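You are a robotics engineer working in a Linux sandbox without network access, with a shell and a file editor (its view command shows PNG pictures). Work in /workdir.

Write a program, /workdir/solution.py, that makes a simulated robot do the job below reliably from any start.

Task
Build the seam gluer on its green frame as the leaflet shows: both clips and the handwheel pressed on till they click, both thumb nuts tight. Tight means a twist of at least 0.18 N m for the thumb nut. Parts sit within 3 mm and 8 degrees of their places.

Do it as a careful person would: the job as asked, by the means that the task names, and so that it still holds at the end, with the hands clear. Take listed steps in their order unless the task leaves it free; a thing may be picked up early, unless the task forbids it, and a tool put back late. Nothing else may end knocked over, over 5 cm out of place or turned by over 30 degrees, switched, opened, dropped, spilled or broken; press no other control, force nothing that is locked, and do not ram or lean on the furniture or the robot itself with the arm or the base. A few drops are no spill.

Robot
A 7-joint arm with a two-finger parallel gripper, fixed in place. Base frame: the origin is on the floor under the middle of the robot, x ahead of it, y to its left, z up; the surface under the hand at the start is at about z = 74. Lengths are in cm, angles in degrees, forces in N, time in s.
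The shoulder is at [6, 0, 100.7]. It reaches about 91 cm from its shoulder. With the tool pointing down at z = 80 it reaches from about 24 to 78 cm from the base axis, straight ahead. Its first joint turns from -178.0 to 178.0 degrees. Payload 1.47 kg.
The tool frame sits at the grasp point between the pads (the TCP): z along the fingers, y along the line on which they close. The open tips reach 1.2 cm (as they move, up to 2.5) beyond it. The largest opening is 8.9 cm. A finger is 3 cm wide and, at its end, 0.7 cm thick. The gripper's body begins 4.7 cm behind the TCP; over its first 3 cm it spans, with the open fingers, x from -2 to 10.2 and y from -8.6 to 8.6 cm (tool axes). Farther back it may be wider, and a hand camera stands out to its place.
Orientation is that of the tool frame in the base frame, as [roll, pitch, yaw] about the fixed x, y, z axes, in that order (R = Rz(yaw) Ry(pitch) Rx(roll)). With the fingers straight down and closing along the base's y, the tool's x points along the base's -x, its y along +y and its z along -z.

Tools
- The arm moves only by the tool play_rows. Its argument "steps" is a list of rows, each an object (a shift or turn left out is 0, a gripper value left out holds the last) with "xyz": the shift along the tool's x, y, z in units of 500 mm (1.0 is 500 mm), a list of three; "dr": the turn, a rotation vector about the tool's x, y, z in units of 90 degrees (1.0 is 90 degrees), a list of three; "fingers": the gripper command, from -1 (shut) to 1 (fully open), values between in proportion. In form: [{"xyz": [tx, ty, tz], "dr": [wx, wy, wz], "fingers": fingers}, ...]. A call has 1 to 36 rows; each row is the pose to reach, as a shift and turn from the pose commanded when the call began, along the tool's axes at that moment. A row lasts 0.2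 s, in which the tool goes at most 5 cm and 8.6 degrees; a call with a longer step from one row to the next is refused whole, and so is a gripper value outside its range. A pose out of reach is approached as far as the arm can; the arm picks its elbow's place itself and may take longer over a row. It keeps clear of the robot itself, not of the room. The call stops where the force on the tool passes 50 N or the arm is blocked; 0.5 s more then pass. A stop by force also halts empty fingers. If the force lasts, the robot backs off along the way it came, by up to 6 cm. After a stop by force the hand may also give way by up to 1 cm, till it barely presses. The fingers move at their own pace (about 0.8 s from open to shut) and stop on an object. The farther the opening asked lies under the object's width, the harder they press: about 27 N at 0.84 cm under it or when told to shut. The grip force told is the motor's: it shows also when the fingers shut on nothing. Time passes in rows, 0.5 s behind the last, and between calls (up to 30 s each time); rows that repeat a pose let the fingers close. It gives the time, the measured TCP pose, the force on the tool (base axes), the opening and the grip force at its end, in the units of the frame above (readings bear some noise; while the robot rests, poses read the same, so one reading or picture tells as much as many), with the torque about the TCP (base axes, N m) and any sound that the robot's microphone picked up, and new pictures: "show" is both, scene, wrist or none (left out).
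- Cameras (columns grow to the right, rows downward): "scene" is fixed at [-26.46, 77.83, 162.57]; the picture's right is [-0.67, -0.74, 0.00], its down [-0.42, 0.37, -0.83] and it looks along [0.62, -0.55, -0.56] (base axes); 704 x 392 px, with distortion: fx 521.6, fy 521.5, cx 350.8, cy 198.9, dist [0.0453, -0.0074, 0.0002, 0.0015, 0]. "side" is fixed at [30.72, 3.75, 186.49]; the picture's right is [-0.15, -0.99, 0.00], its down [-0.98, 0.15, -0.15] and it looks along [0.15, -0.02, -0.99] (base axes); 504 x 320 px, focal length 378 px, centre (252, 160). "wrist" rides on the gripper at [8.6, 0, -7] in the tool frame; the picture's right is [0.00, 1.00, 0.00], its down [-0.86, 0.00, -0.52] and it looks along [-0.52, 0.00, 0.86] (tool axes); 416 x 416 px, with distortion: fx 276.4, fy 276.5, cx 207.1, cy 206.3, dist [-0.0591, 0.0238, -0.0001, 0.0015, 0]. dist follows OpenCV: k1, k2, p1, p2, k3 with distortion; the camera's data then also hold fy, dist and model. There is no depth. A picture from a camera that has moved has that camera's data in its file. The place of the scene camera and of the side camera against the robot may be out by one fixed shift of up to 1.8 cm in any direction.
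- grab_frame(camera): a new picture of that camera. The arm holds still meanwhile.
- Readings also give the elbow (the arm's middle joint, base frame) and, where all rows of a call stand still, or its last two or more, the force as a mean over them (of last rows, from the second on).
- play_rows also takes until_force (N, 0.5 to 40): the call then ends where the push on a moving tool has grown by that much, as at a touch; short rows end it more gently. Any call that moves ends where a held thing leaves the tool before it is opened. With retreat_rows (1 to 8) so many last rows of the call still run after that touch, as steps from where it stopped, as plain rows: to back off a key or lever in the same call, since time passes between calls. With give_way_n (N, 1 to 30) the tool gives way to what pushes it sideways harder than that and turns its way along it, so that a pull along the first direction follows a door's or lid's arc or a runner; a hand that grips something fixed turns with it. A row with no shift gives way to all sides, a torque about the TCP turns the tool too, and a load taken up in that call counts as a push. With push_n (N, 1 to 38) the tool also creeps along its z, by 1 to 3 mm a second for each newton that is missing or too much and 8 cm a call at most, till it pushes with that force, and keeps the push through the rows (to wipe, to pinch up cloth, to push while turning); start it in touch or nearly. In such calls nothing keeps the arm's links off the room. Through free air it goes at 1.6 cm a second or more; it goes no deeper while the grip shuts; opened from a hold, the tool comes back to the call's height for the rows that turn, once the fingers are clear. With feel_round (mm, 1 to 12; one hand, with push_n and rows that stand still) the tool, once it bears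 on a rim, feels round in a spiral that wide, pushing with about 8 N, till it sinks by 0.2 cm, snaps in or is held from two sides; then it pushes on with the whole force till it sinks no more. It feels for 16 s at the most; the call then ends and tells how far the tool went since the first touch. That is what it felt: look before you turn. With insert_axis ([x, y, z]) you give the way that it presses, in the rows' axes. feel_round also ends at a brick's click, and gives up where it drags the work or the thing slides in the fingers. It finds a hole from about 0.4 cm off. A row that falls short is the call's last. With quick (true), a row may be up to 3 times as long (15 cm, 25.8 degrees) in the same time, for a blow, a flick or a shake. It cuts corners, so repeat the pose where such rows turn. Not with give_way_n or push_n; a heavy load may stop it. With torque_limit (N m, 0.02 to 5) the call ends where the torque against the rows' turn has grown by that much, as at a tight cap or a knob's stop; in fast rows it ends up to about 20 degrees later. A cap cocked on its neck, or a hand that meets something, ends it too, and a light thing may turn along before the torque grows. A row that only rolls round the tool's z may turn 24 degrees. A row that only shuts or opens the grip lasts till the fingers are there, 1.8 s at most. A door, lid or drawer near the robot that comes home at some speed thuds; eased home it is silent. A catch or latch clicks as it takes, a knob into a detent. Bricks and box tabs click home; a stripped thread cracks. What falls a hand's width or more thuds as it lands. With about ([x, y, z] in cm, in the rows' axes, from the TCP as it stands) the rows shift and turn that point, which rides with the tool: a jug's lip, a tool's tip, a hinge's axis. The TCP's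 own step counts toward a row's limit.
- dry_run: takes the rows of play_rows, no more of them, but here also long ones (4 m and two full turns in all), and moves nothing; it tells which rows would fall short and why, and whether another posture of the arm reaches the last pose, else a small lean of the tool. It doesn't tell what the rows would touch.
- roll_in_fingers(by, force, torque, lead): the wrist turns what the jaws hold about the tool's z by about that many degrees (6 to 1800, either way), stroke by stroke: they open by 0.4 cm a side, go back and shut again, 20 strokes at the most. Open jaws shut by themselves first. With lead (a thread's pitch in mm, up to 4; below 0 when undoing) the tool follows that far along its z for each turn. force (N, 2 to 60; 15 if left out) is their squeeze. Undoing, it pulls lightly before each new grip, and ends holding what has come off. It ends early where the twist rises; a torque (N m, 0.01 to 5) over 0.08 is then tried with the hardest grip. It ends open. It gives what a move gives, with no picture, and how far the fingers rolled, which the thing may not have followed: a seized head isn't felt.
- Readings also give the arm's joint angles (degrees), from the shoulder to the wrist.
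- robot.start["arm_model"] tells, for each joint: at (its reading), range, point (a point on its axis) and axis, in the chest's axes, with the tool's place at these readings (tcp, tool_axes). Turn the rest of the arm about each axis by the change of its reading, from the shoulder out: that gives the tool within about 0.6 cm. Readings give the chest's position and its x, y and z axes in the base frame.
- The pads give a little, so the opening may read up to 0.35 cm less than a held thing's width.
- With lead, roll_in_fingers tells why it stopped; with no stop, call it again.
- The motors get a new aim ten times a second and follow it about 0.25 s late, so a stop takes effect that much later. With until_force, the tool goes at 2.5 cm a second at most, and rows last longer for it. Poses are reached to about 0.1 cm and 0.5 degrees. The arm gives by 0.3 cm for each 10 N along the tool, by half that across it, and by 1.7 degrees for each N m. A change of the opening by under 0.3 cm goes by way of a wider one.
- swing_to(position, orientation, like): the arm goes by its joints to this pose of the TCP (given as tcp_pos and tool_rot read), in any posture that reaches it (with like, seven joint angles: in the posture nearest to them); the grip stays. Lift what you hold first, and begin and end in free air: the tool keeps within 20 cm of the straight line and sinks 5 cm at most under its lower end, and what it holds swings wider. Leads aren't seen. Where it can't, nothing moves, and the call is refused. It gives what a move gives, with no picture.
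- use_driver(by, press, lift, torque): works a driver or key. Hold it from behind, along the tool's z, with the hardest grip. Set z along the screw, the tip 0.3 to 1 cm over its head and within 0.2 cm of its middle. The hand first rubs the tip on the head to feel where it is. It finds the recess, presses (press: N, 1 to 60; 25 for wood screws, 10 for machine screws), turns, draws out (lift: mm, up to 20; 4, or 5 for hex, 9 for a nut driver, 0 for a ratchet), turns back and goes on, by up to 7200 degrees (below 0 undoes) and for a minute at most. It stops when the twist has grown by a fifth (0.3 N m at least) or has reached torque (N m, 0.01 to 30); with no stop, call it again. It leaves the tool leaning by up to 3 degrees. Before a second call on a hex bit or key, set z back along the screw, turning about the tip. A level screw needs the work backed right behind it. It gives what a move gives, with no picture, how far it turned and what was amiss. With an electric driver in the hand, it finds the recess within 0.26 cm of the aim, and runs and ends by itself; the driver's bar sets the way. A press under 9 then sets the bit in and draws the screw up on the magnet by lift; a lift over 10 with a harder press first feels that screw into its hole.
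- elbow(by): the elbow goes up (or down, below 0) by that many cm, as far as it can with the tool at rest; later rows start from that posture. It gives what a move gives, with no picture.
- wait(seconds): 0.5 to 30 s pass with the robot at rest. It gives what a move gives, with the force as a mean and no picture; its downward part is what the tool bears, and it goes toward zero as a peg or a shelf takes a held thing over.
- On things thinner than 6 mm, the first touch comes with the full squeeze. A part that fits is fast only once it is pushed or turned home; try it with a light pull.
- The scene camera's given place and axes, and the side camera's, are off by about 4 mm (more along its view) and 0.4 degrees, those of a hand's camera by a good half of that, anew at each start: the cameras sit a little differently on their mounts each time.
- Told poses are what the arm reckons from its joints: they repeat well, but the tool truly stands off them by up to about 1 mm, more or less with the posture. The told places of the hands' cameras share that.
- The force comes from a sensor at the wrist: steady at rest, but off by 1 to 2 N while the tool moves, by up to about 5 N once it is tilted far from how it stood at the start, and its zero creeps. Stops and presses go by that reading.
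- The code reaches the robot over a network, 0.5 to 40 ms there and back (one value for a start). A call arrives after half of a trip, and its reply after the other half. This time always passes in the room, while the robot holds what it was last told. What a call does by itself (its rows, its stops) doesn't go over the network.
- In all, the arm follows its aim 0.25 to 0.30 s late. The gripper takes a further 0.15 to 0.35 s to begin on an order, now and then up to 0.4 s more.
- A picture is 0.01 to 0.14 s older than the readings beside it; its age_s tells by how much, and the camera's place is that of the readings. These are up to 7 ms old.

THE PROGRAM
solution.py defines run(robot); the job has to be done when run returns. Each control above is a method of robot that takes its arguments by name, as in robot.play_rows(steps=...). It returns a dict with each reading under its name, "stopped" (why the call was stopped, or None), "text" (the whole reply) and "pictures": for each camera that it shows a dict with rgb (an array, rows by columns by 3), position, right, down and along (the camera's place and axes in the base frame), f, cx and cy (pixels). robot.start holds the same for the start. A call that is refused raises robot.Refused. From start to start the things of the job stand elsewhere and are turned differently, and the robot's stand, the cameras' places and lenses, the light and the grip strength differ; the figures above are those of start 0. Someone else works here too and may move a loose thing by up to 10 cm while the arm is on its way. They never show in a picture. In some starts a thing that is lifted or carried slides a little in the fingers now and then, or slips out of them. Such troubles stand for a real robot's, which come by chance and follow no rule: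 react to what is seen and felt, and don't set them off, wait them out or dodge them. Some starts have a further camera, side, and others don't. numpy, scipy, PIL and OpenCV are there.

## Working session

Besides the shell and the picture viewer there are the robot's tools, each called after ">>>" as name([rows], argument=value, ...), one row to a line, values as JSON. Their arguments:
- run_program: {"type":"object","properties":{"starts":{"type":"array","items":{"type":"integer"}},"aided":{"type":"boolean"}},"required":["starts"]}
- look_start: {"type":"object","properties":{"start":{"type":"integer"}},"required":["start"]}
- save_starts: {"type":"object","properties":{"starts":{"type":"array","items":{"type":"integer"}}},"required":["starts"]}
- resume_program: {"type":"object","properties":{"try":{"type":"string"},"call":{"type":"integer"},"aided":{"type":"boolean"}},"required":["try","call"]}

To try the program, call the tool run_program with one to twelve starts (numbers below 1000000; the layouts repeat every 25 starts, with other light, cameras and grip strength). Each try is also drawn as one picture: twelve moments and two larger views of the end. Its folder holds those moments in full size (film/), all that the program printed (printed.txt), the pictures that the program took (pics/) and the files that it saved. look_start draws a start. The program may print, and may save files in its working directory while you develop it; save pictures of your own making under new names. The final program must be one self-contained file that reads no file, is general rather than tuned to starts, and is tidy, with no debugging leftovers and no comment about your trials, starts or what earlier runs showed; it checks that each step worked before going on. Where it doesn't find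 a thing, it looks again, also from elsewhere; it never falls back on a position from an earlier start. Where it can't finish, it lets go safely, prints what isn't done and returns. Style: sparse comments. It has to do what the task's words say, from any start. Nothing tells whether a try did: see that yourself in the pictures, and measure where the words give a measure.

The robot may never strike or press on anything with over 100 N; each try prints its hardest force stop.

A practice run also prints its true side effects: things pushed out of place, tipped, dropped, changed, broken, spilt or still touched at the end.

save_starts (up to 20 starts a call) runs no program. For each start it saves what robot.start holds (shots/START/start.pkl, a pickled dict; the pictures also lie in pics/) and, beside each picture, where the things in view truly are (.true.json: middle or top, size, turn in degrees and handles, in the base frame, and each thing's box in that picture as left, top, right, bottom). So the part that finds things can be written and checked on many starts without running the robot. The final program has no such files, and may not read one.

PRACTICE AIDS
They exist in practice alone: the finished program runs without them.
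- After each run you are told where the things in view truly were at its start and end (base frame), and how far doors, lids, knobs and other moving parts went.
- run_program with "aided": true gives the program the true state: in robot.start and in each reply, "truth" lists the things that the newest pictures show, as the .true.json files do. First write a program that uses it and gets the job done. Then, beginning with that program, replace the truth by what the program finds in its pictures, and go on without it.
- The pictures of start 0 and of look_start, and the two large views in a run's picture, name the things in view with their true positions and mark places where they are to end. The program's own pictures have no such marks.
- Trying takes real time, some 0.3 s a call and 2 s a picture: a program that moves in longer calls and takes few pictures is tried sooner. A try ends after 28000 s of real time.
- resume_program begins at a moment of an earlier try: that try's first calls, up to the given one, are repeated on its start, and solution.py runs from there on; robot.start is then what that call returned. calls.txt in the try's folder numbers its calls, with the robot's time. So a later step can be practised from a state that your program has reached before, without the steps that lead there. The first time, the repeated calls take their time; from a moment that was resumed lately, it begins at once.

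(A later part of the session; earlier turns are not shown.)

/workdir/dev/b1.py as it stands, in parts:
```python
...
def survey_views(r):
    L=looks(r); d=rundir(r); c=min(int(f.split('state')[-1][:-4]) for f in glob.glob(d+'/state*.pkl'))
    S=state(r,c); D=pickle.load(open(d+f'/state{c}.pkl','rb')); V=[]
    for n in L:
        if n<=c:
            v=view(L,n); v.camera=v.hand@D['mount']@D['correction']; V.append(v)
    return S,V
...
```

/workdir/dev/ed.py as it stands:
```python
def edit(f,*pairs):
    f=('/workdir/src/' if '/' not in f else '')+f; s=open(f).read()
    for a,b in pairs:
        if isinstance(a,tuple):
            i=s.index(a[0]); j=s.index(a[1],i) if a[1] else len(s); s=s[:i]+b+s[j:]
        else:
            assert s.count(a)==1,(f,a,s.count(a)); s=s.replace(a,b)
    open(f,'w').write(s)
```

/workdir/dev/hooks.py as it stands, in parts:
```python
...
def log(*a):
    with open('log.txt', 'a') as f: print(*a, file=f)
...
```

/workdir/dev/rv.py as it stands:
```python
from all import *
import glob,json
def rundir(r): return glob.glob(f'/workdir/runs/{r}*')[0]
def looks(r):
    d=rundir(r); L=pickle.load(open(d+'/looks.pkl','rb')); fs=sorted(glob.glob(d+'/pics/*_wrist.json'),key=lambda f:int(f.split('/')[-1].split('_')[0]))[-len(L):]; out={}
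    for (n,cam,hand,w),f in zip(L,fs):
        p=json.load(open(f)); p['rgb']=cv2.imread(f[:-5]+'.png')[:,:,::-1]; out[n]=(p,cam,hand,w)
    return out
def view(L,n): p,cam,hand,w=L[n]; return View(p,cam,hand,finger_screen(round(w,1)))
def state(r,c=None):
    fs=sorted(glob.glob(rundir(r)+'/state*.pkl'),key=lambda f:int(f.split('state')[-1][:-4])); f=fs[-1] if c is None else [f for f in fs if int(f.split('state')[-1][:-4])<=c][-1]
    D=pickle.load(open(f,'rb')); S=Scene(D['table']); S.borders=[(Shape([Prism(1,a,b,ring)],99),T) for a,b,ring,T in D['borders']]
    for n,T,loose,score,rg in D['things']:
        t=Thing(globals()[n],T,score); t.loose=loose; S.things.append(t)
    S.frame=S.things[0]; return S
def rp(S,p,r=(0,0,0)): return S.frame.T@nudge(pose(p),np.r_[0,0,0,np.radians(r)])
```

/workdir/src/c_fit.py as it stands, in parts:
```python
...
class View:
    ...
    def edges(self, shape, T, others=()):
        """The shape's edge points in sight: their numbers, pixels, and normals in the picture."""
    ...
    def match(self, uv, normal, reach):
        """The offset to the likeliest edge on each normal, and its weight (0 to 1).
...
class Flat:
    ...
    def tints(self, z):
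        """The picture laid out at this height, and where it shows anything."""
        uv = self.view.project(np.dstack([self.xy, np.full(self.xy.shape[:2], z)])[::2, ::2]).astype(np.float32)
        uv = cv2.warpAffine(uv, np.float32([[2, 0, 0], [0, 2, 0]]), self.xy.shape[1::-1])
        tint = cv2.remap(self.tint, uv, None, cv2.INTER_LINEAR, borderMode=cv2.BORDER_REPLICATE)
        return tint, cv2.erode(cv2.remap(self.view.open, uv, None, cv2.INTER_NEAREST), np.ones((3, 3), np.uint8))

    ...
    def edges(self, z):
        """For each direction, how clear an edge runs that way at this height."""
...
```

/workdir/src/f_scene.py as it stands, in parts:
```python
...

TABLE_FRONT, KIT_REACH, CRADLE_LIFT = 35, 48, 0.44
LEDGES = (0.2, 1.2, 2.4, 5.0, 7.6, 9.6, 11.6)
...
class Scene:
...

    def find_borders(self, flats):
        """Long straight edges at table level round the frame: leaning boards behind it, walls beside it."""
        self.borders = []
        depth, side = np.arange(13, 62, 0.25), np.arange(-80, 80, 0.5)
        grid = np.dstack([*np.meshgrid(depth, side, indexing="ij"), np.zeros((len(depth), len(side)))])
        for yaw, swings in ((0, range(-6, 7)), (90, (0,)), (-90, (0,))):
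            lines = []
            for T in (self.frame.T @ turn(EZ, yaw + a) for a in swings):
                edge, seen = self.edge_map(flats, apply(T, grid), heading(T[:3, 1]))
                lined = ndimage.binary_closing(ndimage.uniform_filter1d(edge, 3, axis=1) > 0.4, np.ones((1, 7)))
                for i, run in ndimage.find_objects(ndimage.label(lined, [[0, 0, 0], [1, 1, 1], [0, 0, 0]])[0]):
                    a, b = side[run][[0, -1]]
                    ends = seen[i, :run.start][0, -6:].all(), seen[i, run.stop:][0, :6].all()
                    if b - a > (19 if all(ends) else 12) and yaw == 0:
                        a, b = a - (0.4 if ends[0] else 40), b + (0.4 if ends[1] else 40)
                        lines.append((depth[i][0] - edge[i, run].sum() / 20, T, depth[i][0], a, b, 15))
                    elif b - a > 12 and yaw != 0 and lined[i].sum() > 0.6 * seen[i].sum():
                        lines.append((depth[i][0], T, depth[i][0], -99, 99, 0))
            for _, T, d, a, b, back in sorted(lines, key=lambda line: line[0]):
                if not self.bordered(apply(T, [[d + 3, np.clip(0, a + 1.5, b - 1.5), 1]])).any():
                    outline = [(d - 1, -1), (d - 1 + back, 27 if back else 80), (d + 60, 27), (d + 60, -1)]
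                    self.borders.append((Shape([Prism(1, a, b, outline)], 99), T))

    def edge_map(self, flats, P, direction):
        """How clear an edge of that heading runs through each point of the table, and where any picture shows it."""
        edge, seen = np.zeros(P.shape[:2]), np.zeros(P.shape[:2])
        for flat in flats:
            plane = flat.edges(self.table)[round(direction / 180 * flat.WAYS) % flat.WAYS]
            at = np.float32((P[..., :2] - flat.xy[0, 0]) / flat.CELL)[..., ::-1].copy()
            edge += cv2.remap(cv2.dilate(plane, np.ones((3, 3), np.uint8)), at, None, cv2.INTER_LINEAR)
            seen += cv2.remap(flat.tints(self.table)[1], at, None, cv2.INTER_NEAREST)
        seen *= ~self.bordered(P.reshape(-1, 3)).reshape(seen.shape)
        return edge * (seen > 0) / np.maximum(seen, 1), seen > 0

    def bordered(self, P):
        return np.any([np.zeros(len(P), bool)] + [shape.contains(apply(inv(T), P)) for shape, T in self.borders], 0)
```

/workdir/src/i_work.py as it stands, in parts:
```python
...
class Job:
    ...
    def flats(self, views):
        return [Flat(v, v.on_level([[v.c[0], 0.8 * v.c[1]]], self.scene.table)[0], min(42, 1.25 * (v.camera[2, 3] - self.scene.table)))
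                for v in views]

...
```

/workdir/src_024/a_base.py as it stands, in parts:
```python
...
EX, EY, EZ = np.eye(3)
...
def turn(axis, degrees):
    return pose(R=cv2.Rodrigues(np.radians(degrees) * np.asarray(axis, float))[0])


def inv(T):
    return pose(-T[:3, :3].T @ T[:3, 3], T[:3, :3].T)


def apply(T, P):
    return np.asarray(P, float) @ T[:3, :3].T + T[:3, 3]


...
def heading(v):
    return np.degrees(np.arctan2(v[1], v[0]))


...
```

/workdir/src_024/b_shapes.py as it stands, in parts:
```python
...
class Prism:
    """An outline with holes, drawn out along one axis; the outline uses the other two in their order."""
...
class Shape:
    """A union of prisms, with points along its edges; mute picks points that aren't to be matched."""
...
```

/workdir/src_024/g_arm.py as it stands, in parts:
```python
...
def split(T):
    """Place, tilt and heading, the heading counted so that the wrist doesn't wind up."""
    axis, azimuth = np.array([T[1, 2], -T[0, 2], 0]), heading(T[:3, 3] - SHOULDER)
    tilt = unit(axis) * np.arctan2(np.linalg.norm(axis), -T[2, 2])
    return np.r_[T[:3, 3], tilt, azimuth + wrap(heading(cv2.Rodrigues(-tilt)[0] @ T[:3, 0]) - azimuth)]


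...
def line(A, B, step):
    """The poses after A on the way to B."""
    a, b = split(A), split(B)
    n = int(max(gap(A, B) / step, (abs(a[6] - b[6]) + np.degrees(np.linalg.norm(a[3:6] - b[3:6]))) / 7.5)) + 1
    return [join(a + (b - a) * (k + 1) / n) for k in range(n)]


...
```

View /workdir/out/m.png

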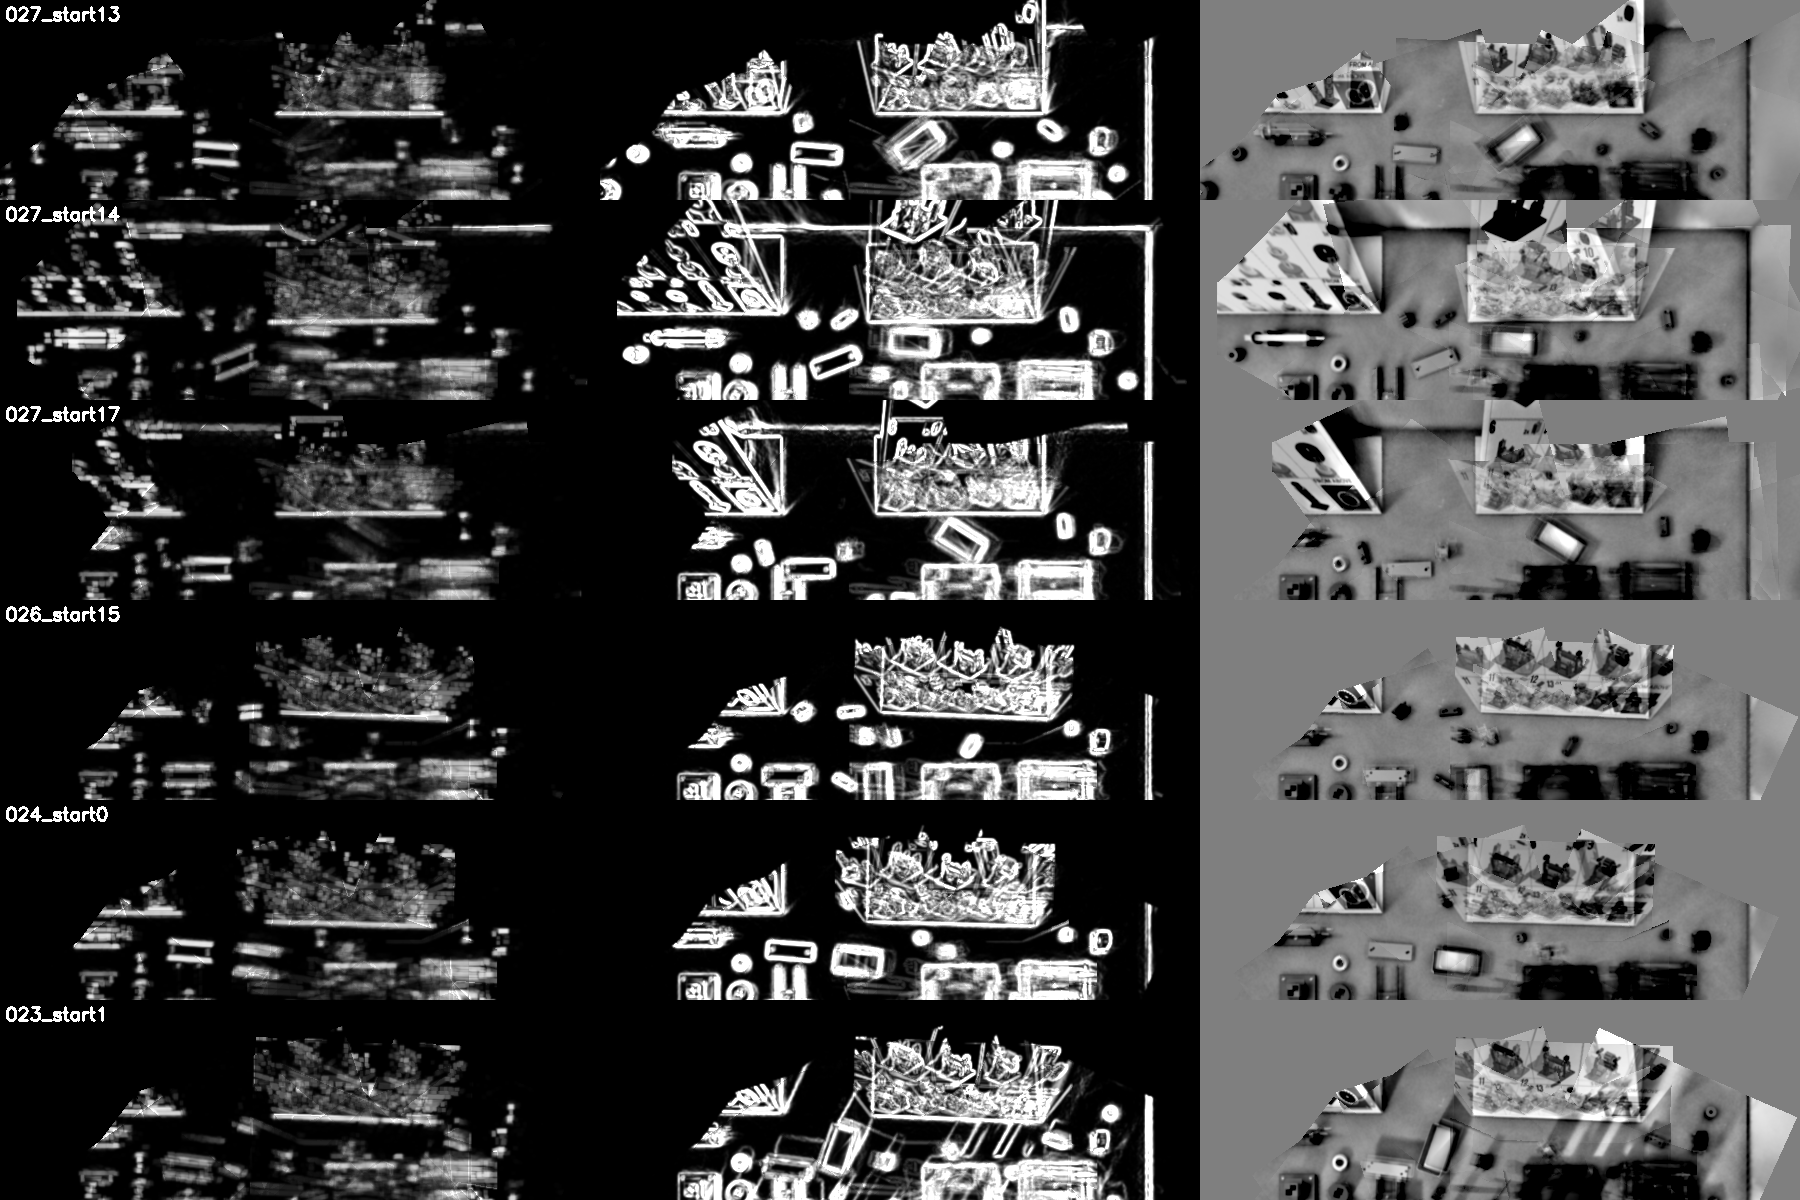

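```bash
cd /workdir/dev; export OMP_NUM_THREADS=1; cat > e.py <<'EOF'
from ed import edit
edit('f_scene.py',
(("    def find_borders(self, flats):","    def bordered(self, P):"),'''    def find_borders(self, flats):
        """Long straight edges at table level round the frame: the pale feet of leaning boards behind it, walls beside it."""
        self.borders = []
        depth, side = np.arange(13, 62, 0.25), np.arange(-80, 80, 0.5)
        grid = np.dstack([*np.meshgrid(depth, side, indexing="ij"), np.zeros((len(depth), len(side)))])
        for yaw, swings in ((0, range(-6, 7)), (90, (0,)), (-90, (0,))):
            lines = []
            for T in (self.frame.T @ turn(EZ, yaw + a) for a in swings):
                edge, pale, seen = self.edge_map(flats, apply(T, grid), heading(T[:3, 1]))
                step = np.roll(pale, -2, 0) - np.roll(pale, 2, 0)
                lined = ndimage.binary_closing((edge > 0.35) & ((step > 0.12) | (yaw != 0)), np.ones((1, 7 if yaw else 3)))
                for i, run in ndimage.find_objects(ndimage.label(lined, [[0, 0, 0], [1, 1, 1], [0, 0, 0]])[0]):
                    a, b = side[run][[0, -1]]
                    ends = seen[i, :run.start][0, -6:].all(), seen[i, run.stop:][0, :6].all()
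                    if b - a > (19 if all(ends) else 13) and yaw == 0:
                        a, b = a - (0.4 if ends[0] else 40), b + (0.4 if ends[1] else 40)
                        lines.append((-(edge * step)[i, run].sum(), T, depth[i][0], a, b, 15))
                    elif b - a > 12 and yaw != 0 and lined[i].sum() > 0.6 * seen[i].sum():
                        lines.append((depth[i][0], T, depth[i][0] - 0.2, -99, 99, 0))
            for _, T, d, a, b, back in sorted(lines, key=lambda line: line[0]):
                if not self.bordered(apply(T, [[d + 3, np.clip(0, a + 4, b - 4), 1]])).any():
                    outline = [(d - 1, -1), (d - 1 + back, 27 if back else 80), (d + 60, 27), (d + 60, -1)]
                    self.borders.append((Shape([Prism(1, a, b, outline)], 99), T))

    def edge_map(self, flats, P, direction):
        """For points of the table: how clear an edge of that heading runs there, their brightness, and whether they are seen."""
        total = 0
        for flat in flats:
            edge = flat.edges(self.table)[round(direction / 180 * flat.WAYS) % flat.WAYS]
            tint, seen = flat.tints(self.table)
            at = np.float32((P[..., :2] - flat.xy[0, 0]) / flat.CELL)[..., ::-1].copy()
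            maps = np.dstack([cv2.dilate(edge, np.ones((3, 3), np.uint8)), tint[..., 0] * seen, seen])
            total = total + cv2.remap(maps, at, None, cv2.INTER_LINEAR)
        edge, pale, count = total.transpose(2, 0, 1)
        seen = (count > 0.9) & ~self.bordered(P.reshape(-1, 3)).reshape(count.shape)
        return edge * seen / np.maximum(count, 1), pale / np.maximum(count, 1), seen

'''))
EOF
python e.py; sed -i 's/depth\[i\]\[0\] - 0.2, -99/depth[i][0], -99/' ../src/f_scene.py; cat > b3.py <<'EOF'
from b1 import *
for r in sys.argv[1:]:
    S,V=survey_views(r); J=Job.__new__(Job); J.scene=S
    for W in (V[:10],V):
        t=time.time(); S.find_borders(J.flats(W)); out=[]
        for s,T in S.borders:
            d=s.prisms[0].rings[0][:,0].min()+1; q=apply(inv(S.frame.T)@T,[[d,s.low[1],0],[d,s.high[1],0]])[:,:2].round(1); out.append(q.ravel().tolist())
        print(r,len(W),out,f'{time.time()-t:.0f}s')
EOF
python b3.py 027_start13 027_start14 027_start16 027_start17 026_start12 026_start15 024_start0 024_start6 024_start9 024_start10 023_start1 023_start7 022_start2 2>&1
```

```text
027_start13 10 [[21.8, -21.4, 21.8, 21.4], [21.8, 44.1, 21.8, 113.5]] 1s
027_start13 24 [[21.8, -21.4, 21.8, 21.4], [21.8, 44.1, 21.8, 113.5], [-99.0, -46.3, 99.0, -46.2]] 3s
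027_start14 10 [[19.8, -19.4, 19.8, 23.4], [-99.0, -46.3, 99.0, -46.2]] 1s
027_start14 23 [[19.8, -19.4, 19.8, 22.9], [14.8, 58.6, 14.8, 78.9], [42.5, 19.6, 43.8, 58.4], [21.5, 44.6, 21.5, 79.4], [42.7, -48.2, 43.1, -25.4], [-99.0, -46.3, 99.0, -46.2]] 3s
027_start16 10 [[21.5, -20.9, 21.5, 21.4], [-99.0, -46.2, 99.0, -46.2]] 1s
027_start16 23 [[21.1, -20.8, 21.9, 21.0], [21.7, 44.5, 20.5, 113.9], [14.7, 59.1, 12.8, 113.5], [42.7, -47.7, 43.2, -18.9], [-99.0, -46.2, 99.0, -46.2]] 3s
027_start17 10 [[21.8, -21.4, 21.8, 21.4], [21.7, 44.5, 20.8, 98.4], [-99.0, -47.0, 99.0, -47.0]] 1s
027_start17 25 [[21.5, -20.9, 21.5, 21.4], [21.3, 44.7, 22.3, 103.6], [43.0, 19.6, 43.0, 39.9], [-99.0, -46.3, 99.0, -46.2]] 3s
026_start12 10 [[21.8, -21.4, 21.8, 21.4], [21.3, 44.4, 23.5, 108.2], [16.5, 56.9, 15.6, 111.8]] 1s
026_start12 16 [[21.8, -21.4, 21.8, 21.4], [21.3, 44.4, 23.5, 108.2], [16.5, 56.9, 15.6, 111.8]] 1s
026_start15 10 [[20.5, -22.6, 22.0, 20.1], [21.7, 44.6, 21.8, 99.0], [-99.0, -46.5, 99.0, -46.5]] 1s
026_start15 16 [[20.5, -22.6, 22.0, 20.1], [21.7, 44.6, 21.8, 99.0], [-99.0, -46.5, 99.0, -46.5]] 1s
024_start0 10 [[18.1, -19.0, 19.6, 23.7], [21.5, 44.2, 22.6, 104.1], [-99.0, -47.0, 99.0, -47.0]] 1s
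024_start0 16 [[18.3, -19.6, 19.8, 23.2], [21.5, 44.2, 22.6, 104.1], [-99.0, -47.0, 99.0, -47.0]] 1s
024_start6 10 [[21.8, -21.4, 21.8, 21.4], [21.6, 44.4, 23.6, 103.2], [-99.0, -47.0, 99.0, -47.0]] 1s
024_start6 16 [[21.8, -21.4, 21.8, 21.4], [21.6, 44.4, 23.6, 103.2], [-99.0, -47.0, 99.0, -47.0]] 2s
024_start9 10 [[21.5, -20.9, 21.5, 21.4], [-99.0, -46.0, 99.0, -46.0]] 1s
024_start9 16 [[21.5, -20.9, 21.5, 21.4], [-99.0, -46.0, 99.0, -46.0]] 2s
024_start10 10 [[16.2, -20.8, 18.4, 21.5], [-99.0, -46.3, 99.0, -46.2]] 1s
024_start10 16 [[16.1, -21.8, 18.4, 21.5], [-99.0, -46.3, 99.0, -46.2]] 1s
023_start1 10 [[19.5, -20.6, 21.0, 22.2], [21.4, 44.5, 24.2, 98.9], [-99.0, -46.3, 99.0, -46.2]] 1s
023_start1 16 [[19.5, -21.1, 21.0, 22.2], [21.4, 44.5, 24.2, 98.9], [-99.0, -46.3, 99.0, -46.2]] 1s
023_start7 10 [[21.3, -21.9, 21.3, 20.9], [22.0, 44.4, 20.1, 98.3], [-99.0, -47.0, 99.0, -47.0]] 1s
023_start7 16 [[21.3, -21.9, 21.3, 20.9], [22.0, 44.4, 20.1, 98.3], [-99.0, -47.0, 99.0, -47.0]] 2s
022_start2 10 [[21.5, -20.9, 21.5, 21.4], [21.4, 44.5, 24.2, 98.4], [-99.0, -46.3, 99.0, -46.2]] 1s
022_start2 16 [[21.8, -20.9, 21.8, 21.4], [21.4, 44.5, 24.2, 98.4], [-99.0, -46.3, 99.0, -46.2]] 1s
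```

```bash
cd /workdir/dev; sed -i 's/outline = \[(d - 1, -1), (d - 1 + back, 27/outline = [(d - 1.2, -1), (d - 1.2 + back, 27/' ../src/f_scene.py; sed -i 's/TABLE_FRONT, KIT_REACH, CRADLE_LIFT = 35, 48, 0.44/TABLE_FRONT, KIT_REACH, CRADLE_LIFT = 35, 51, 0.44/' ../src/f_scene.py; grep -n "MOUNT\|MISHAP\|END\|heard" ../runs/027_start14/log.txt | cut -c1-60,140-330 | head -70; awk '/MOUNT PAN/,/MOUNT LOW/' ../runs/027_start14/log.txt | cut -c1-230 | head -60
```

```text
72:== MOUNT PAN (0, 0, 1.0) after call 47 real 242 robot 88
94:== MOUNT LOW (0, -7.42, 4.0) after call 62 real 316 robot
106:  MISHAP a move fell short (stopped in row 1: the held t
146:== MOUNT LOW (0, 7.42, 4.0) after call 100 real 427 robo
187:== MOUNT STEEL (0, 0, 5.8) after call 129 real 513 robot
209:== MOUNT ROD (2.78, 0, 6.6) after call 144 real 548 robo
268:== MOUNT TALL (0, -7.42, 5.83) after call 193 real 704 r
291:== MOUNT TALL (0, 7.42, 5.83) after call 209 real 747 ro
313:== MOUNT RUBBER (0, 0, 9.6) after call 224 real 791 robo
372:== MOUNT BLOCK (0, -7.42, 9.67) after call 273 real 919 
385:  MISHAP a move fell short (stopped in row 1: the held t
425:== MOUNT BLOCK (0, 7.42, 9.67) after call 312 real 1041 
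435:  MISHAP the grip on the black pressure block failed
476:== MOUNT CLIP (0, -7.42, 11.83) after call 347 real 1149
493:   #359 t795 play 9 {'until_force': 25} -> [-0.26 -7.45 ard: snap
495:   #361 t798 play 2  -> [-0.28 -7.46 15.06] yaw 0.1 tilt
505:== MOUNT CLIP (0, 7.42, 11.83) after call 370 real 1219 
523:   #383 t855 play 9 {'until_force': 25} -> [ 1.65  7.38 d: snap
525:   #385 t857 play 2  -> [ 1.65  7.38 14.88] yaw 0.4 tilt
529:   #389 t872 play 15 {'until_force': 20} -> [ 0.05  7.39ard: snap
531:== MOUNT WHEEL (0, -9.9, 5.8) after call 390 real 1275 r
548:   #402 t910 play 5 {'push_n': 10, 'feel_round': 4, 'ins> [ -0.15 -11.52   7.66] yaw 89.5 tilt [ 4.1 -0.2] F[ 0.1 -1.7  0.5] w4.05 q[ -15   14   44 -110] the tool went since the first touch: [-0.17, 1.78, 0.24] | heard: snap | stopped in row 5: it
551:== MOUNT PLATE (6.2, 0, 7.0) after call 404 real 1343 ro
573:== MOUNT FEED (-5.52, 0, 7.4) after call 419 real 1379 r
595:== MOUNT GUIDE (-5.52, -4.4, 8.0) after call 434 real 14
616:== MOUNT GUIDE (-5.52, 4.4, 8.0) after call 448 real 145
676:== MOUNT NUT (-6.92, -4.4, 10.05) after call 493 real 15
689:  MISHAP a move fell short (stopped in row 3: the held t
758:  MISHAP a move fell short (stopped in row 5: the held t
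808:== MOUNT NUT (-6.92, 4.4, 10.05) after call 595 real 205
842:END real 2329s robot 1920 cpu 319
== MOUNT PAN (0, 0, 1.0) after call 47 real 242 robot 88
  plan PAN at [70.8  15.07 75.82] cost 1.9 pick [13.8  11.59  5.56] yaw 87.3 tilt [12.7 -0.5] w5.80 G[-0.   -0.13  5.53] put [ 0.   -0.13  6.53] yaw 90.1 tilt [13.  0.] drop 0.0 direct
   #48 t107 play 14  -> [13.8  11.57 12.46] yaw 87.2 tilt [12.6 -0.5] F[ 0.  -0.1 -0.4] w7.28 q[  6  10  61 -82] 
   #49 look
  confirm 0.75 moved [-0.05 -0.07 -0.03] 179.9 
  plan PAN at [70.75 15.   75.79] cost 1.9 pick [13.75 11.51  5.53] yaw 87.4 tilt [13.  -0.5] w5.80 G[-0.   -0.13  5.53] put [ 0.   -0.13  6.53] yaw 90.1 tilt [13.  0.] drop 0.0 direct
   #50 t112 play 1  -> [13.78 11.5  12.57] yaw 87.2 tilt [13.1 -0.4] F[ 0.1  0.1 -0.1] w7.28 q[  6  10  61 -83] 
   #51 t116 play 13 {'until_force': 6} -> [13.76 11.52  6.52] yaw 87.2 tilt [13.1 -0.3] F[-0.1 -0.1 -0.1] w7.28 q[  6  10  54 -84] 
   #52 t117 play 6 {'until_force': 5} -> [13.78 11.52  5.56] yaw 87.2 tilt [13.1 -0.3] F[ 0.   0.  -0.1] w7.28 q[  6  10  53 -84] 
   #53 t120 play 2  -> [13.77 11.53  5.59] yaw 87.4 tilt [13.  -0.3] F[-0.1  0.3  2.5] w5.83 q[  6  10  54 -84] 
   #54 t121 play 5  -> [13.82 11.51 12.52] yaw 87.4 tilt [13.1 -0.3] F[-0.3  0.1 -1.4] w5.83 q[  7  10  61 -83] 
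   #55 t124 play 11  -> [ 0.06 -0.05 14.02] yaw 89.8 tilt [12.7  0.1] F[0.  2.2 1.1] w5.83 q[   1   16   52 -100] 
   #56 look
  held 0.15 slid [0. 0. 0.] 0.0 | firm [-0.11  0.19 -0.03] | loose 0.20 [ 0.89 -0.19  0.34] 2.1 
   #57 t125 play 1  -> [ 0.05 -0.07 13.93] yaw 90.3 tilt [13.   0.5] F[-0.7  2.4  0.9] w5.83 q[   1   16   53 -101] 
  aim -> tool [ 0.02 -0.11  6.59] yaw 90.1 tilt [13.   0.3] drop 0.0
   #58 t129 play 30 {'until_force': 7} -> [ 0.06  0.08 10.76] yaw 89.8 tilt [12.4  0.4] F[-1.   2.2  0.7] w5.79 q[  -2   17   48 -102] stopped in row 16: '
   #59 t136 play 5 {'push_n': 10, 'feel_round': 4, 'insert_axis': [-0.224877657834151, 0.004751365432274423, 0.9743754222749851]} -> [-0.2   1.42  5.57] yaw 90.1 tilt [3.9 1.9] F[-0.2  0.8  0.6] w5.79 q[ -3   8  42 -92] the tool w
   #60 t138 play 2  -> [-0.22  1.41  5.56] yaw 90.2 tilt [4.1 1.5] F[-0.2 -0.1 -0.1] w6.33 q[ -3   8  41 -92] 
   #61 t139 play 5  -> [-0.25  1.4  13.01] yaw 90.2 tilt [4.1 1.4] F[-0.3 -0.1 -0.3] w6.33 q[ -4   6  52 -90] 
   #62 look
  inspect ok 0.25 free 0.26 [-0.26  0.16  0.64] 1.7 
== MOUNT LOW (0, -7.42, 4.0) after call 62 real 316 robot 148
```

```bash
cd /workdir/dev; export OMP_NUM_THREADS=1; grep "#59 \|#402 " ../runs/027_start14/log.txt; cat v1.py; python v1.py 027_start14 49 56 62 143 208 494
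```

```text
   #59 t136 play 5 {'push_n': 10, 'feel_round': 4, 'insert_axis': [-0.224877657834151, 0.004751365432274423, 0.9743754222749851]} -> [-0.2   1.42  5.57] yaw 90.1 tilt [3.9 1.9] F[-0.2  0.8  0.6] w5.79 q[ -3   8  42 -92] the tool went since the first touch: [-0.29, 1.36, -5.13] | stopped in row 5: it sank and bears again, or is held from two sides; the commanded pose is now the measured one
   #402 t910 play 5 {'push_n': 10, 'feel_round': 4, 'insert_axis': [0.9939705761913508, -0.0057616539050806504, 0.10949564836153279]} -> [ -0.15 -11.52   7.66] yaw 89.5 tilt [ 4.1 -0.2] F[ 0.1 -1.7  0.5] w4.05 q[ -15   14   44 -110] the tool went since the first touch: [-0.17, 1.78, 0.24] | heard: snap | stopped in row 5: it sank and bears again, or is held from two sides; the commanded pose is now the measured one
from rv import *
import sys
ims=[]; C={}
for a in sys.argv[1:]:
    if '_' in a: L=C.setdefault(a,looks(a)); continue
    ims.append(L[int(a)][0]['rgb'][:,:,::-1])
mont(ims,3,'../out/m.png')Traceback (most recent call last):
  File "/workdir/dev/v1.py", line 6, in <module>
    ims.append(L[int(a)][0]['rgb'][:,:,::-1])
               ~^^^^^^^^
KeyError: 143
```

View /workdir/out/m.png

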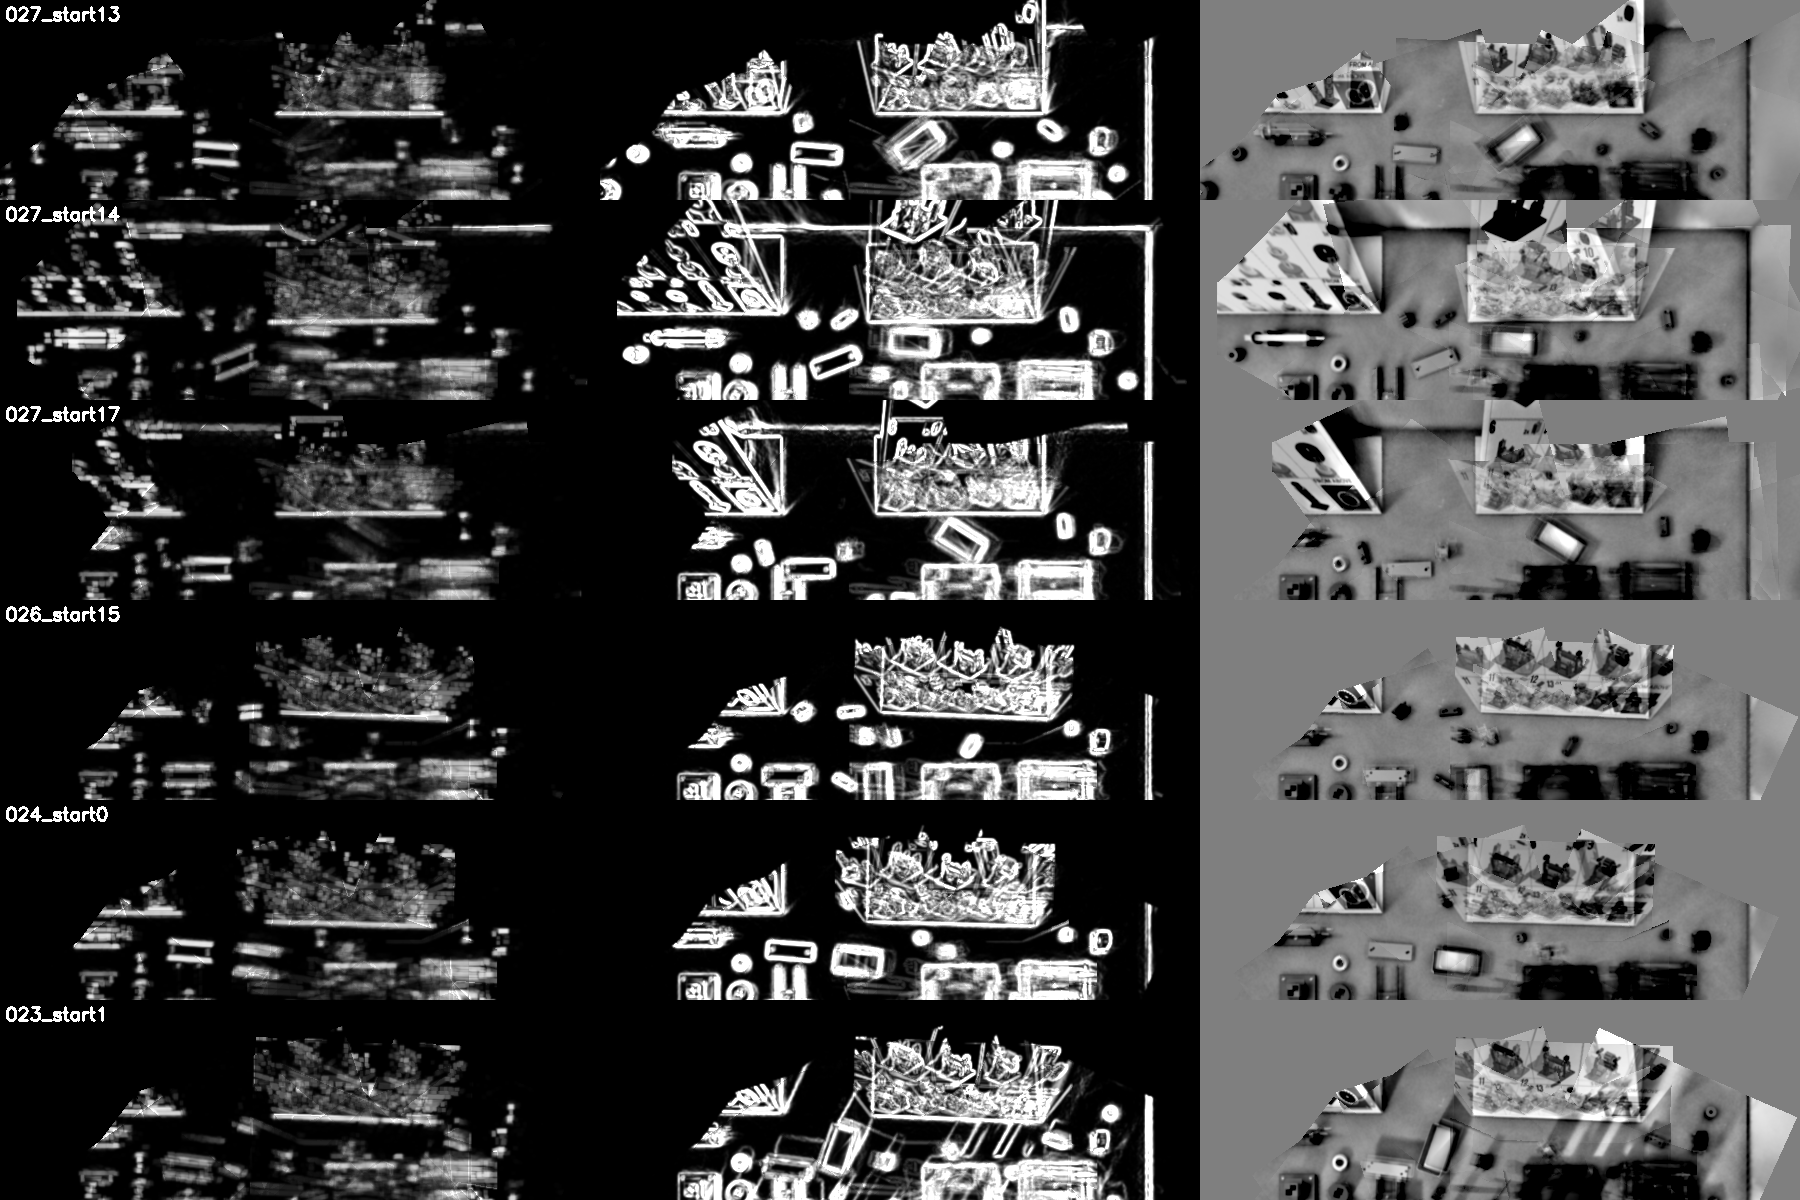

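```bash
cd /workdir/dev; export OMP_NUM_THREADS=1; python v1.py 027_start14 49 56 62 && grep -h "held 0" ../runs/027_start14/log.txt | cut -c1-140 | head -40; for r in 027_start13 027_start16 027_start17 026_start12 026_start15 024_start0 024_start6 024_start9 024_start10; do awk '/MOUNT PAN/,/MOUNT LOW/' ../runs/$r/log.txt | grep "held\|inspect" | tr '\n' ' ' | cut -c1-200; echo; done
```

```text
  held 0.15 slid [0. 0. 0.] 0.0 | firm [-0.11  0.19 -0.03] | loose 0.20 [ 0.89 -0.19  0.34] 2.1 
  held 0.70 slid [-0.02 -0.02  0.  ] 0.3 | firm [-0.04 -0.04  0.01] | loose 0.72 [ 0.01 -0.04 -0.05] 1.0 
  held 0.71 slid [ 0.   -0.02  0.  ] 0.2 | firm [ 0.01 -0.03  0.  ] | loose 0.70 [-0.03 -0.03  0.04] 0.4 
  held 0.74 slid [-0.02 -0.02 -0.  ] 0.2 | firm [-0.04 -0.05 -0.  ] | loose 0.75 [ 0.   -0.06 -0.04] 0.8 
  held 0.60 slid [ 0.02  0.01 -0.01] 0.0 | firm [ 0.04  0.01 -0.01] | loose 0.62 [ 0.05  0.01 -0.05] 0.0 
  held 0.63 slid [ 0.07 -0.01  0.  ] 0.2 | firm [ 0.14 -0.02 -0.  ] | loose 0.64 [ 0.15 -0.02 -0.03] 0.3 
  held 0.69 slid [ 0.01  0.01 -0.  ] 0.2 | firm [ 0.03  0.01 -0.01] | loose 0.77 [ 0.14  0.01 -0.1 ] 0.8 
  held 0.68 slid [-0.02  0.04 -0.  ] 0.2 | firm [-0.03  0.07 -0.01] | loose 0.73 [ 0.09  0.08 -0.11] 0.7 
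  held 0.62 slid [ 0.02 -0.02  0.  ] 0.1 | firm [ 0.03 -0.03  0.01] | loose 0.64 [-0.   -0.03  0.07] 0.3 
  held 0.61 slid [-0. -0.  0.] 0.0 | firm [-0. -0.  0.] | loose 0.59 [-0.1  0.   0.1] 0.1 
  held 0.74 slid [-0.02  0.    0.  ] 0.2 | firm [-0.03  0.    0.  ] | loose 0.73 [-0.09  0.01  0.06] 0.5 
  held 0.63 slid [-0.02  0.    0.  ] 0.2 | firm [-0.04  0.01  0.  ] | loose 0.63 [-0.14  0.    0.11] 0.2 
  held 0.70 slid [ 0.02 -0.    0.01] 0.3 | firm [ 0.04 -0.    0.01] | loose 0.69 [0.01 0.   0.04] 0.5 
  held 0.80 slid [ 0.01  0.05 -0.01] 0.4 | firm [ 0.03  0.1  -0.02] | loose 0.79 [ 0.04  0.1  -0.02] 0.3 
  held 0.48 slid [-0.03  0.02 -0.  ] 0.2 | firm [-0.06  0.05 -0.  ] | loose 0.51 [-0.1   0.05  0.04] 0.5 
  held 0.79 slid [-0.   -0.03 -0.  ] 0.4 | firm [-0.01 -0.05 -0.01] | loose 0.81 [-0.01 -0.05 -0.01] 0.2 
  held 0.75 slid [-0.01  0.03 -0.  ] 0.1 | firm [-0.02  0.06 -0.01] | loose 0.76 [-0.03  0.06 -0.  ] 0.2 
  held 0.63 slid [ 0.01 -0.02  0.  ] 0.2 | firm [ 0.03 -0.03  0.  ] | loose 0.64 [-0.04 -0.04  0.08] 0.6 
  held 0.70 slid [-0.03 -0.02  0.  ] 0.4 | firm [-0.07 -0.04  0.  ] | loose 0.70 [-0.15 -0.04  0.1 ] 0.5 
  held 0.47 slid [ 0.32  0.02 -0.24] 0.0 | firm [ 0.32  0.02 -0.24] | loose 0.49 [-0.11 -0.01  0.16] 0.8 
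  held 0.48 slid [ 0.02  0.01 -0.01] 0.1 | firm [ 0.03  0.02 -0.02] | loose 0.52 [-0.47 -0.01  0.46] 0.9 
  held 0.74 slid [-0.01 -0.   -0.  ] 0.0 | firm [-0.02 -0.01 -0.  ] | loose 0.74 [-0.02 -0.01 -0.  ] 0.4 
  held 0.68 slid [-0.21 -0.08  0.08] 0.1 | firm [-0.21 -0.08  0.08] | loose 0.71 [-0.1  -0.08 -0.04] 0.5 
  held 0.53 slid [ 0.01  0.03 -0.  ] 0.4 | firm [ 0.02  0.07 -0.01] | loose 0.55 [-0.22  0.08 -0.03] 1.9    inspect ok 0.66 free 0.70 [-0.09  0.1  -0.05] 1.6  

  held 0.52 slid [0.01 0.01 0.01] 0.2 | firm [0.01 0.03 0.02] | loose 0.60 [-0.02  0.06  0.17] 1.3     #59 t144 play 5 {'push_n': 10, 'feel_round': 4, 'insert_axis': [-0.22178770300094533, -0.00070981

  held 0.56 slid [ 0.01  0.01 -0.  ] 0.1 | firm [ 0.02  0.02 -0.01] | loose 0.56 [ 0.03  0.01 -0.03] 0.6    inspect ok 0.69 free 0.72 [ 0.04  0.03 -0.06] 0.5  

  held 0.61 slid [-0.03 -0.03 -0.01] 0.1 | firm [-0.07 -0.06 -0.02] | loose 0.63 [-0.13 -0.01  0.18] 0.3    inspect ok 0.75 free 0.75 [ 0.03  0.01 -0.05] 0.5  

  held 0.56 slid [ 0.02 -0.01  0.  ] 0.0 | firm [ 0.04 -0.02  0.01] | loose 0.62 [ 0.01 -0.06  0.01] 2.0    inspect ok 0.70 free 0.78 [-0.18 -0.09 -0.19] 2.6  

  held 0.48 slid [ 0.01  0.02 -0.  ] 0.5 | firm [ 0.02  0.05 -0.01] | loose 0.52 [ 0.09  0.05 -0.07] 1.2 T-E [-0.05 -0.08  0.04]   inspect ok 0.66 free 0.66 [ 0.03  0.04 -0.02] 0.5 T-E [ 0.02 -0.02  0

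  held 0.57 slid [-0.02  0.   -0.01] 0.4 | firm [-0.04  0.02 -0.02] | loose 0.58 [-0.04  0.03 -0.03] 0.8 T-E [0.1  0.09 0.04]   inspect ok 0.71 free 0.75 [ 0.03  0.08 -0.03] 0.3 T-E [0.13 0.13 0.06] 

  held 0.50 slid [ 0.05 -0.02  0.  ] 0.2 | firm [ 0.09 -0.05  0.01] | loose 0.51 [-0.25  0.05  0.11] 0.5 T-E [-0.01  0.01 -0.09]   inspect ok 0.71 free 0.71 [ 0.06  0.02 -0.04] 0.2 T-E [ 0.05  0.01 -0

  held 0.52 slid [0.04 0.03 0.01] 0.2 | firm [0.07 0.05 0.02] | loose 0.57 [0.03 0.03 0.03] 1.6 T-E [0.04 0.01 0.02]   inspect ok 0.74 free 0.75 [-0.02  0.   -0.09] 1.9 T-E [ 0.11 -0.   -0.03] 
```

View /workdir/out/m.png

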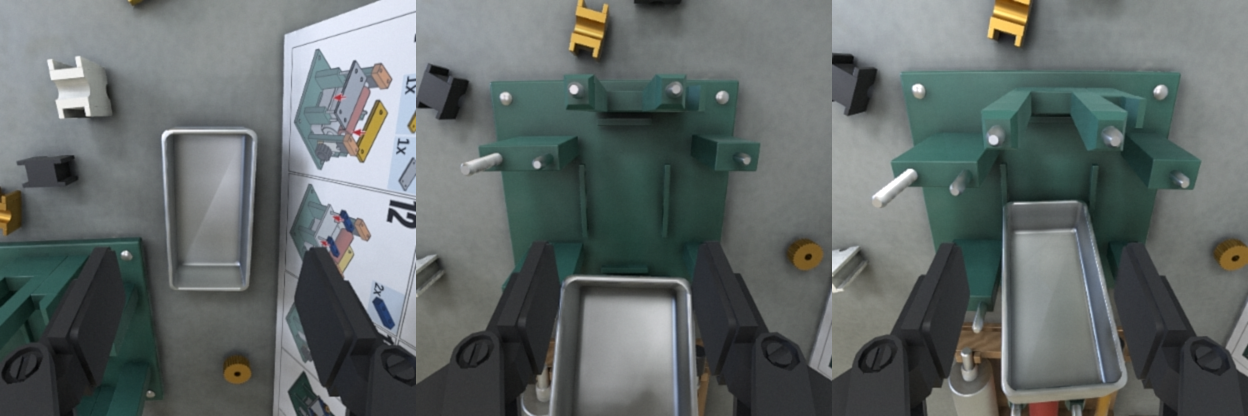

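```bash
cd /workdir/dev; export OMP_NUM_THREADS=1; cat > s1.py <<'EOF'
import glob,re,collections,numpy as np
H=collections.defaultdict(list); I=collections.defaultdict(list)
for f in sorted(glob.glob('/workdir/runs/0[12][0-9]*/log.txt')):
    run=f.split('/')[-2]
    if run<'016': continue
    k=None; n=0
    for l in open(f):
        if l.startswith('== MOUNT'): k=l.split()[2]
        m=re.match(r'\s+#(\d+) look',l)
        if m: n=int(m[1])
        m=re.match(r'  held ([\d.]+).*loose ([\d.]+)',l)
        if m: H[k].append((max(float(m[1]),float(m[2])),float(m[1]),run,n))
        m=re.match(r'  inspect (ok|ASTRAY) ([\d.]+) free ([\d.]+)',l)
        if m: I[k].append((float(m[2]),float(m[3]),m[1],run,n))
for k,v in H.items(): v.sort(); print('held',k,len(v),'med',np.median([x[0] for x in v]),[(a,b,r[:3]+r[9:],n) for a,b,r,n in v[:3]])
for k,v in I.items(): v.sort(); print('insp',k,len(v),'med',np.median([x[0] for x in v]),[(a,b,o[0],r[:3]+r[9:],n) for a,b,o,r,n in v[:4]])
EOF
python s1.py
```

```text
held PAN 29 med 0.56 [(0.2, 0.15, '02714', 56), (0.48, 0.46, '0222', 42), (0.51, 0.46, '0220', 42)]
held LOW 48 med 0.71 [(0.58, 0.56, '0237', 56), (0.61, 0.61, '02713', 88), (0.62, 0.6, '02713', 73)]
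held STEEL 23 med 0.62 [(0.55, 0.46, '0174', 115), (0.56, 0.52, '02613', 161), (0.56, 0.54, '01710', 115)]
held ROD 22 med 0.665 [(0.56, 0.56, '0221', 161), (0.59, 0.59, '02713', 120), (0.62, 0.59, '0222', 125)]
held TALL 42 med 0.76 [(0.62, 0.53, '0220', 157), (0.62, 0.58, '0230', 209), (0.64, 0.54, '0240', 148)]
held RUBBER 22 med 0.61 [(0.55, 0.54, '0240', 177), (0.55, 0.54, '02613', 221), (0.56, 0.52, '0220', 186)]
held BLOCK 60 med 0.63 [(0.51, 0.51, '0230', 269), (0.52, 0.52, '02613', 236), (0.53, 0.47, '0240', 193)]
held CLIP 55 med 0.74 [(0.37, 0.31, '0176', 216), (0.42, 0.37, '0174', 233), (0.47, 0.35, '0221', 346)]
held WHEEL 47 med 0.42 [(0.27, 0.14, '0176', 410), (0.3, 0.22, '0176', 406), (0.31, 0.16, '0176', 408)]
held PLATE 16 med 0.81 [(0.24, 0.19, '01710', 341), (0.26, 0.16, '01710', 333), (0.4, 0.19, '01710', 348)]
held FEED 11 med 0.77 [(0.74, 0.73, '0174', 284), (0.75, 0.75, '0222', 283), (0.76, 0.75, '02410', 315)]
held GUIDE 25 med 0.7 [(0.56, 0.55, '0222', 313), (0.64, 0.63, '02714', 443), (0.65, 0.63, '01710', 425)]
held NUT 25 med 0.71 [(0.49, 0.47, '02714', 526), (0.52, 0.48, '02714', 528), (0.58, 0.58, '0239', 766)]
insp PAN 25 med 0.69 [(0.25, 0.26, 'o', '02714', 62), (0.46, 0.58, 'A', '0221', 62), (0.53, 0.68, 'A', '0221', 58), (0.61, 0.69, 'o', '0237', 47)]
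insp LOW 49 med 0.65 [(0.51, 0.64, 'o', '0237', 77), (0.57, 0.58, 'o', '02613', 78), (0.59, 0.61, 'o', '0230', 107), (0.59, 0.65, 'o', '0237', 62)]
insp STEEL 22 med 0.715 [(0.66, 0.67, 'o', '0220', 133), (0.66, 0.68, 'o', '02713', 110), (0.68, 0.7, 'o', '02714', 144), (0.69, 0.68, 'o', '0237', 124)]
insp ROD 23 med 0.67 [(0.41, 0.6, 'A', '0221', 152), (0.48, 0.76, 'A', '0221', 148), (0.58, 0.66, 'o', '0230', 162), (0.59, 0.63, 'o', '0240', 139)]
insp TALL 41 med 0.72 [(0.58, 0.59, 'o', '0174', 164), (0.58, 0.6, 'o', '0222', 161), (0.59, 0.6, 'o', '0230', 177), (0.61, 0.61, 'o', '0220', 176)]
insp RUBBER 20 med 0.71 [(0.62, 0.68, 'o', '0240', 183), (0.64, 0.64, 'o', '0220', 192), (0.66, 0.68, 'o', '02613', 226), (0.67, 0.65, 'o', '0230', 259)]
insp BLOCK 38 med 0.705 [(0.55, 0.57, 'o', '02613', 257), (0.58, 0.6, 'o', '0239', 446), (0.59, 0.62, 'o', '0249', 194), (0.6, 0.61, 'o', '02713', 200)]
insp CLIP 6 med 0.87 [(0.79, 0.8, 'o', '0174', 224), (0.86, 0.86, 'o', '0176', 234), (0.87, 0.86, 'o', '0174', 242), (0.87, 0.88, 'o', '01710', 244)]
insp PLATE 13 med 0.9 [(0.86, 0.86, 'o', '02410', 302), (0.87, 0.85, 'o', '01910', 296), (0.87, 0.87, 'o', '01710', 384), (0.88, 0.87, 'o', '02714', 419)]
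insp FEED 11 med 0.85 [(0.78, 0.84, 'o', '0249', 337), (0.79, 0.79, 'o', '0174', 289), (0.83, 0.8, 'o', '0239', 727), (0.83, 0.82, 'o', '0222', 288)]
insp GUIDE 22 med 0.795 [(0.69, 0.82, 'o', '0249', 351), (0.76, 0.77, 'o', '0174', 333), (0.77, 0.79, 'o', '01710', 415), (0.77, 0.8, 'o', '02410', 334)]
insp NUT 22 med 0.74 [(0.66, 0.7, 'o', '02713', 356), (0.69, 0.71, 'o', '02714', 621), (0.71, 0.72, 'o', '02713', 381), (0.71, 0.73, 'o', '02714', 595)]
insp WHEEL 5 med 0.21 [(0.11, 0.19, 'A', '0176', 283), (0.12, 0.18, 'A', '0176', 287), (0.21, 0.45, 'A', '0176', 258), (0.25, 0.54, 'A', '0176', 262)]
```

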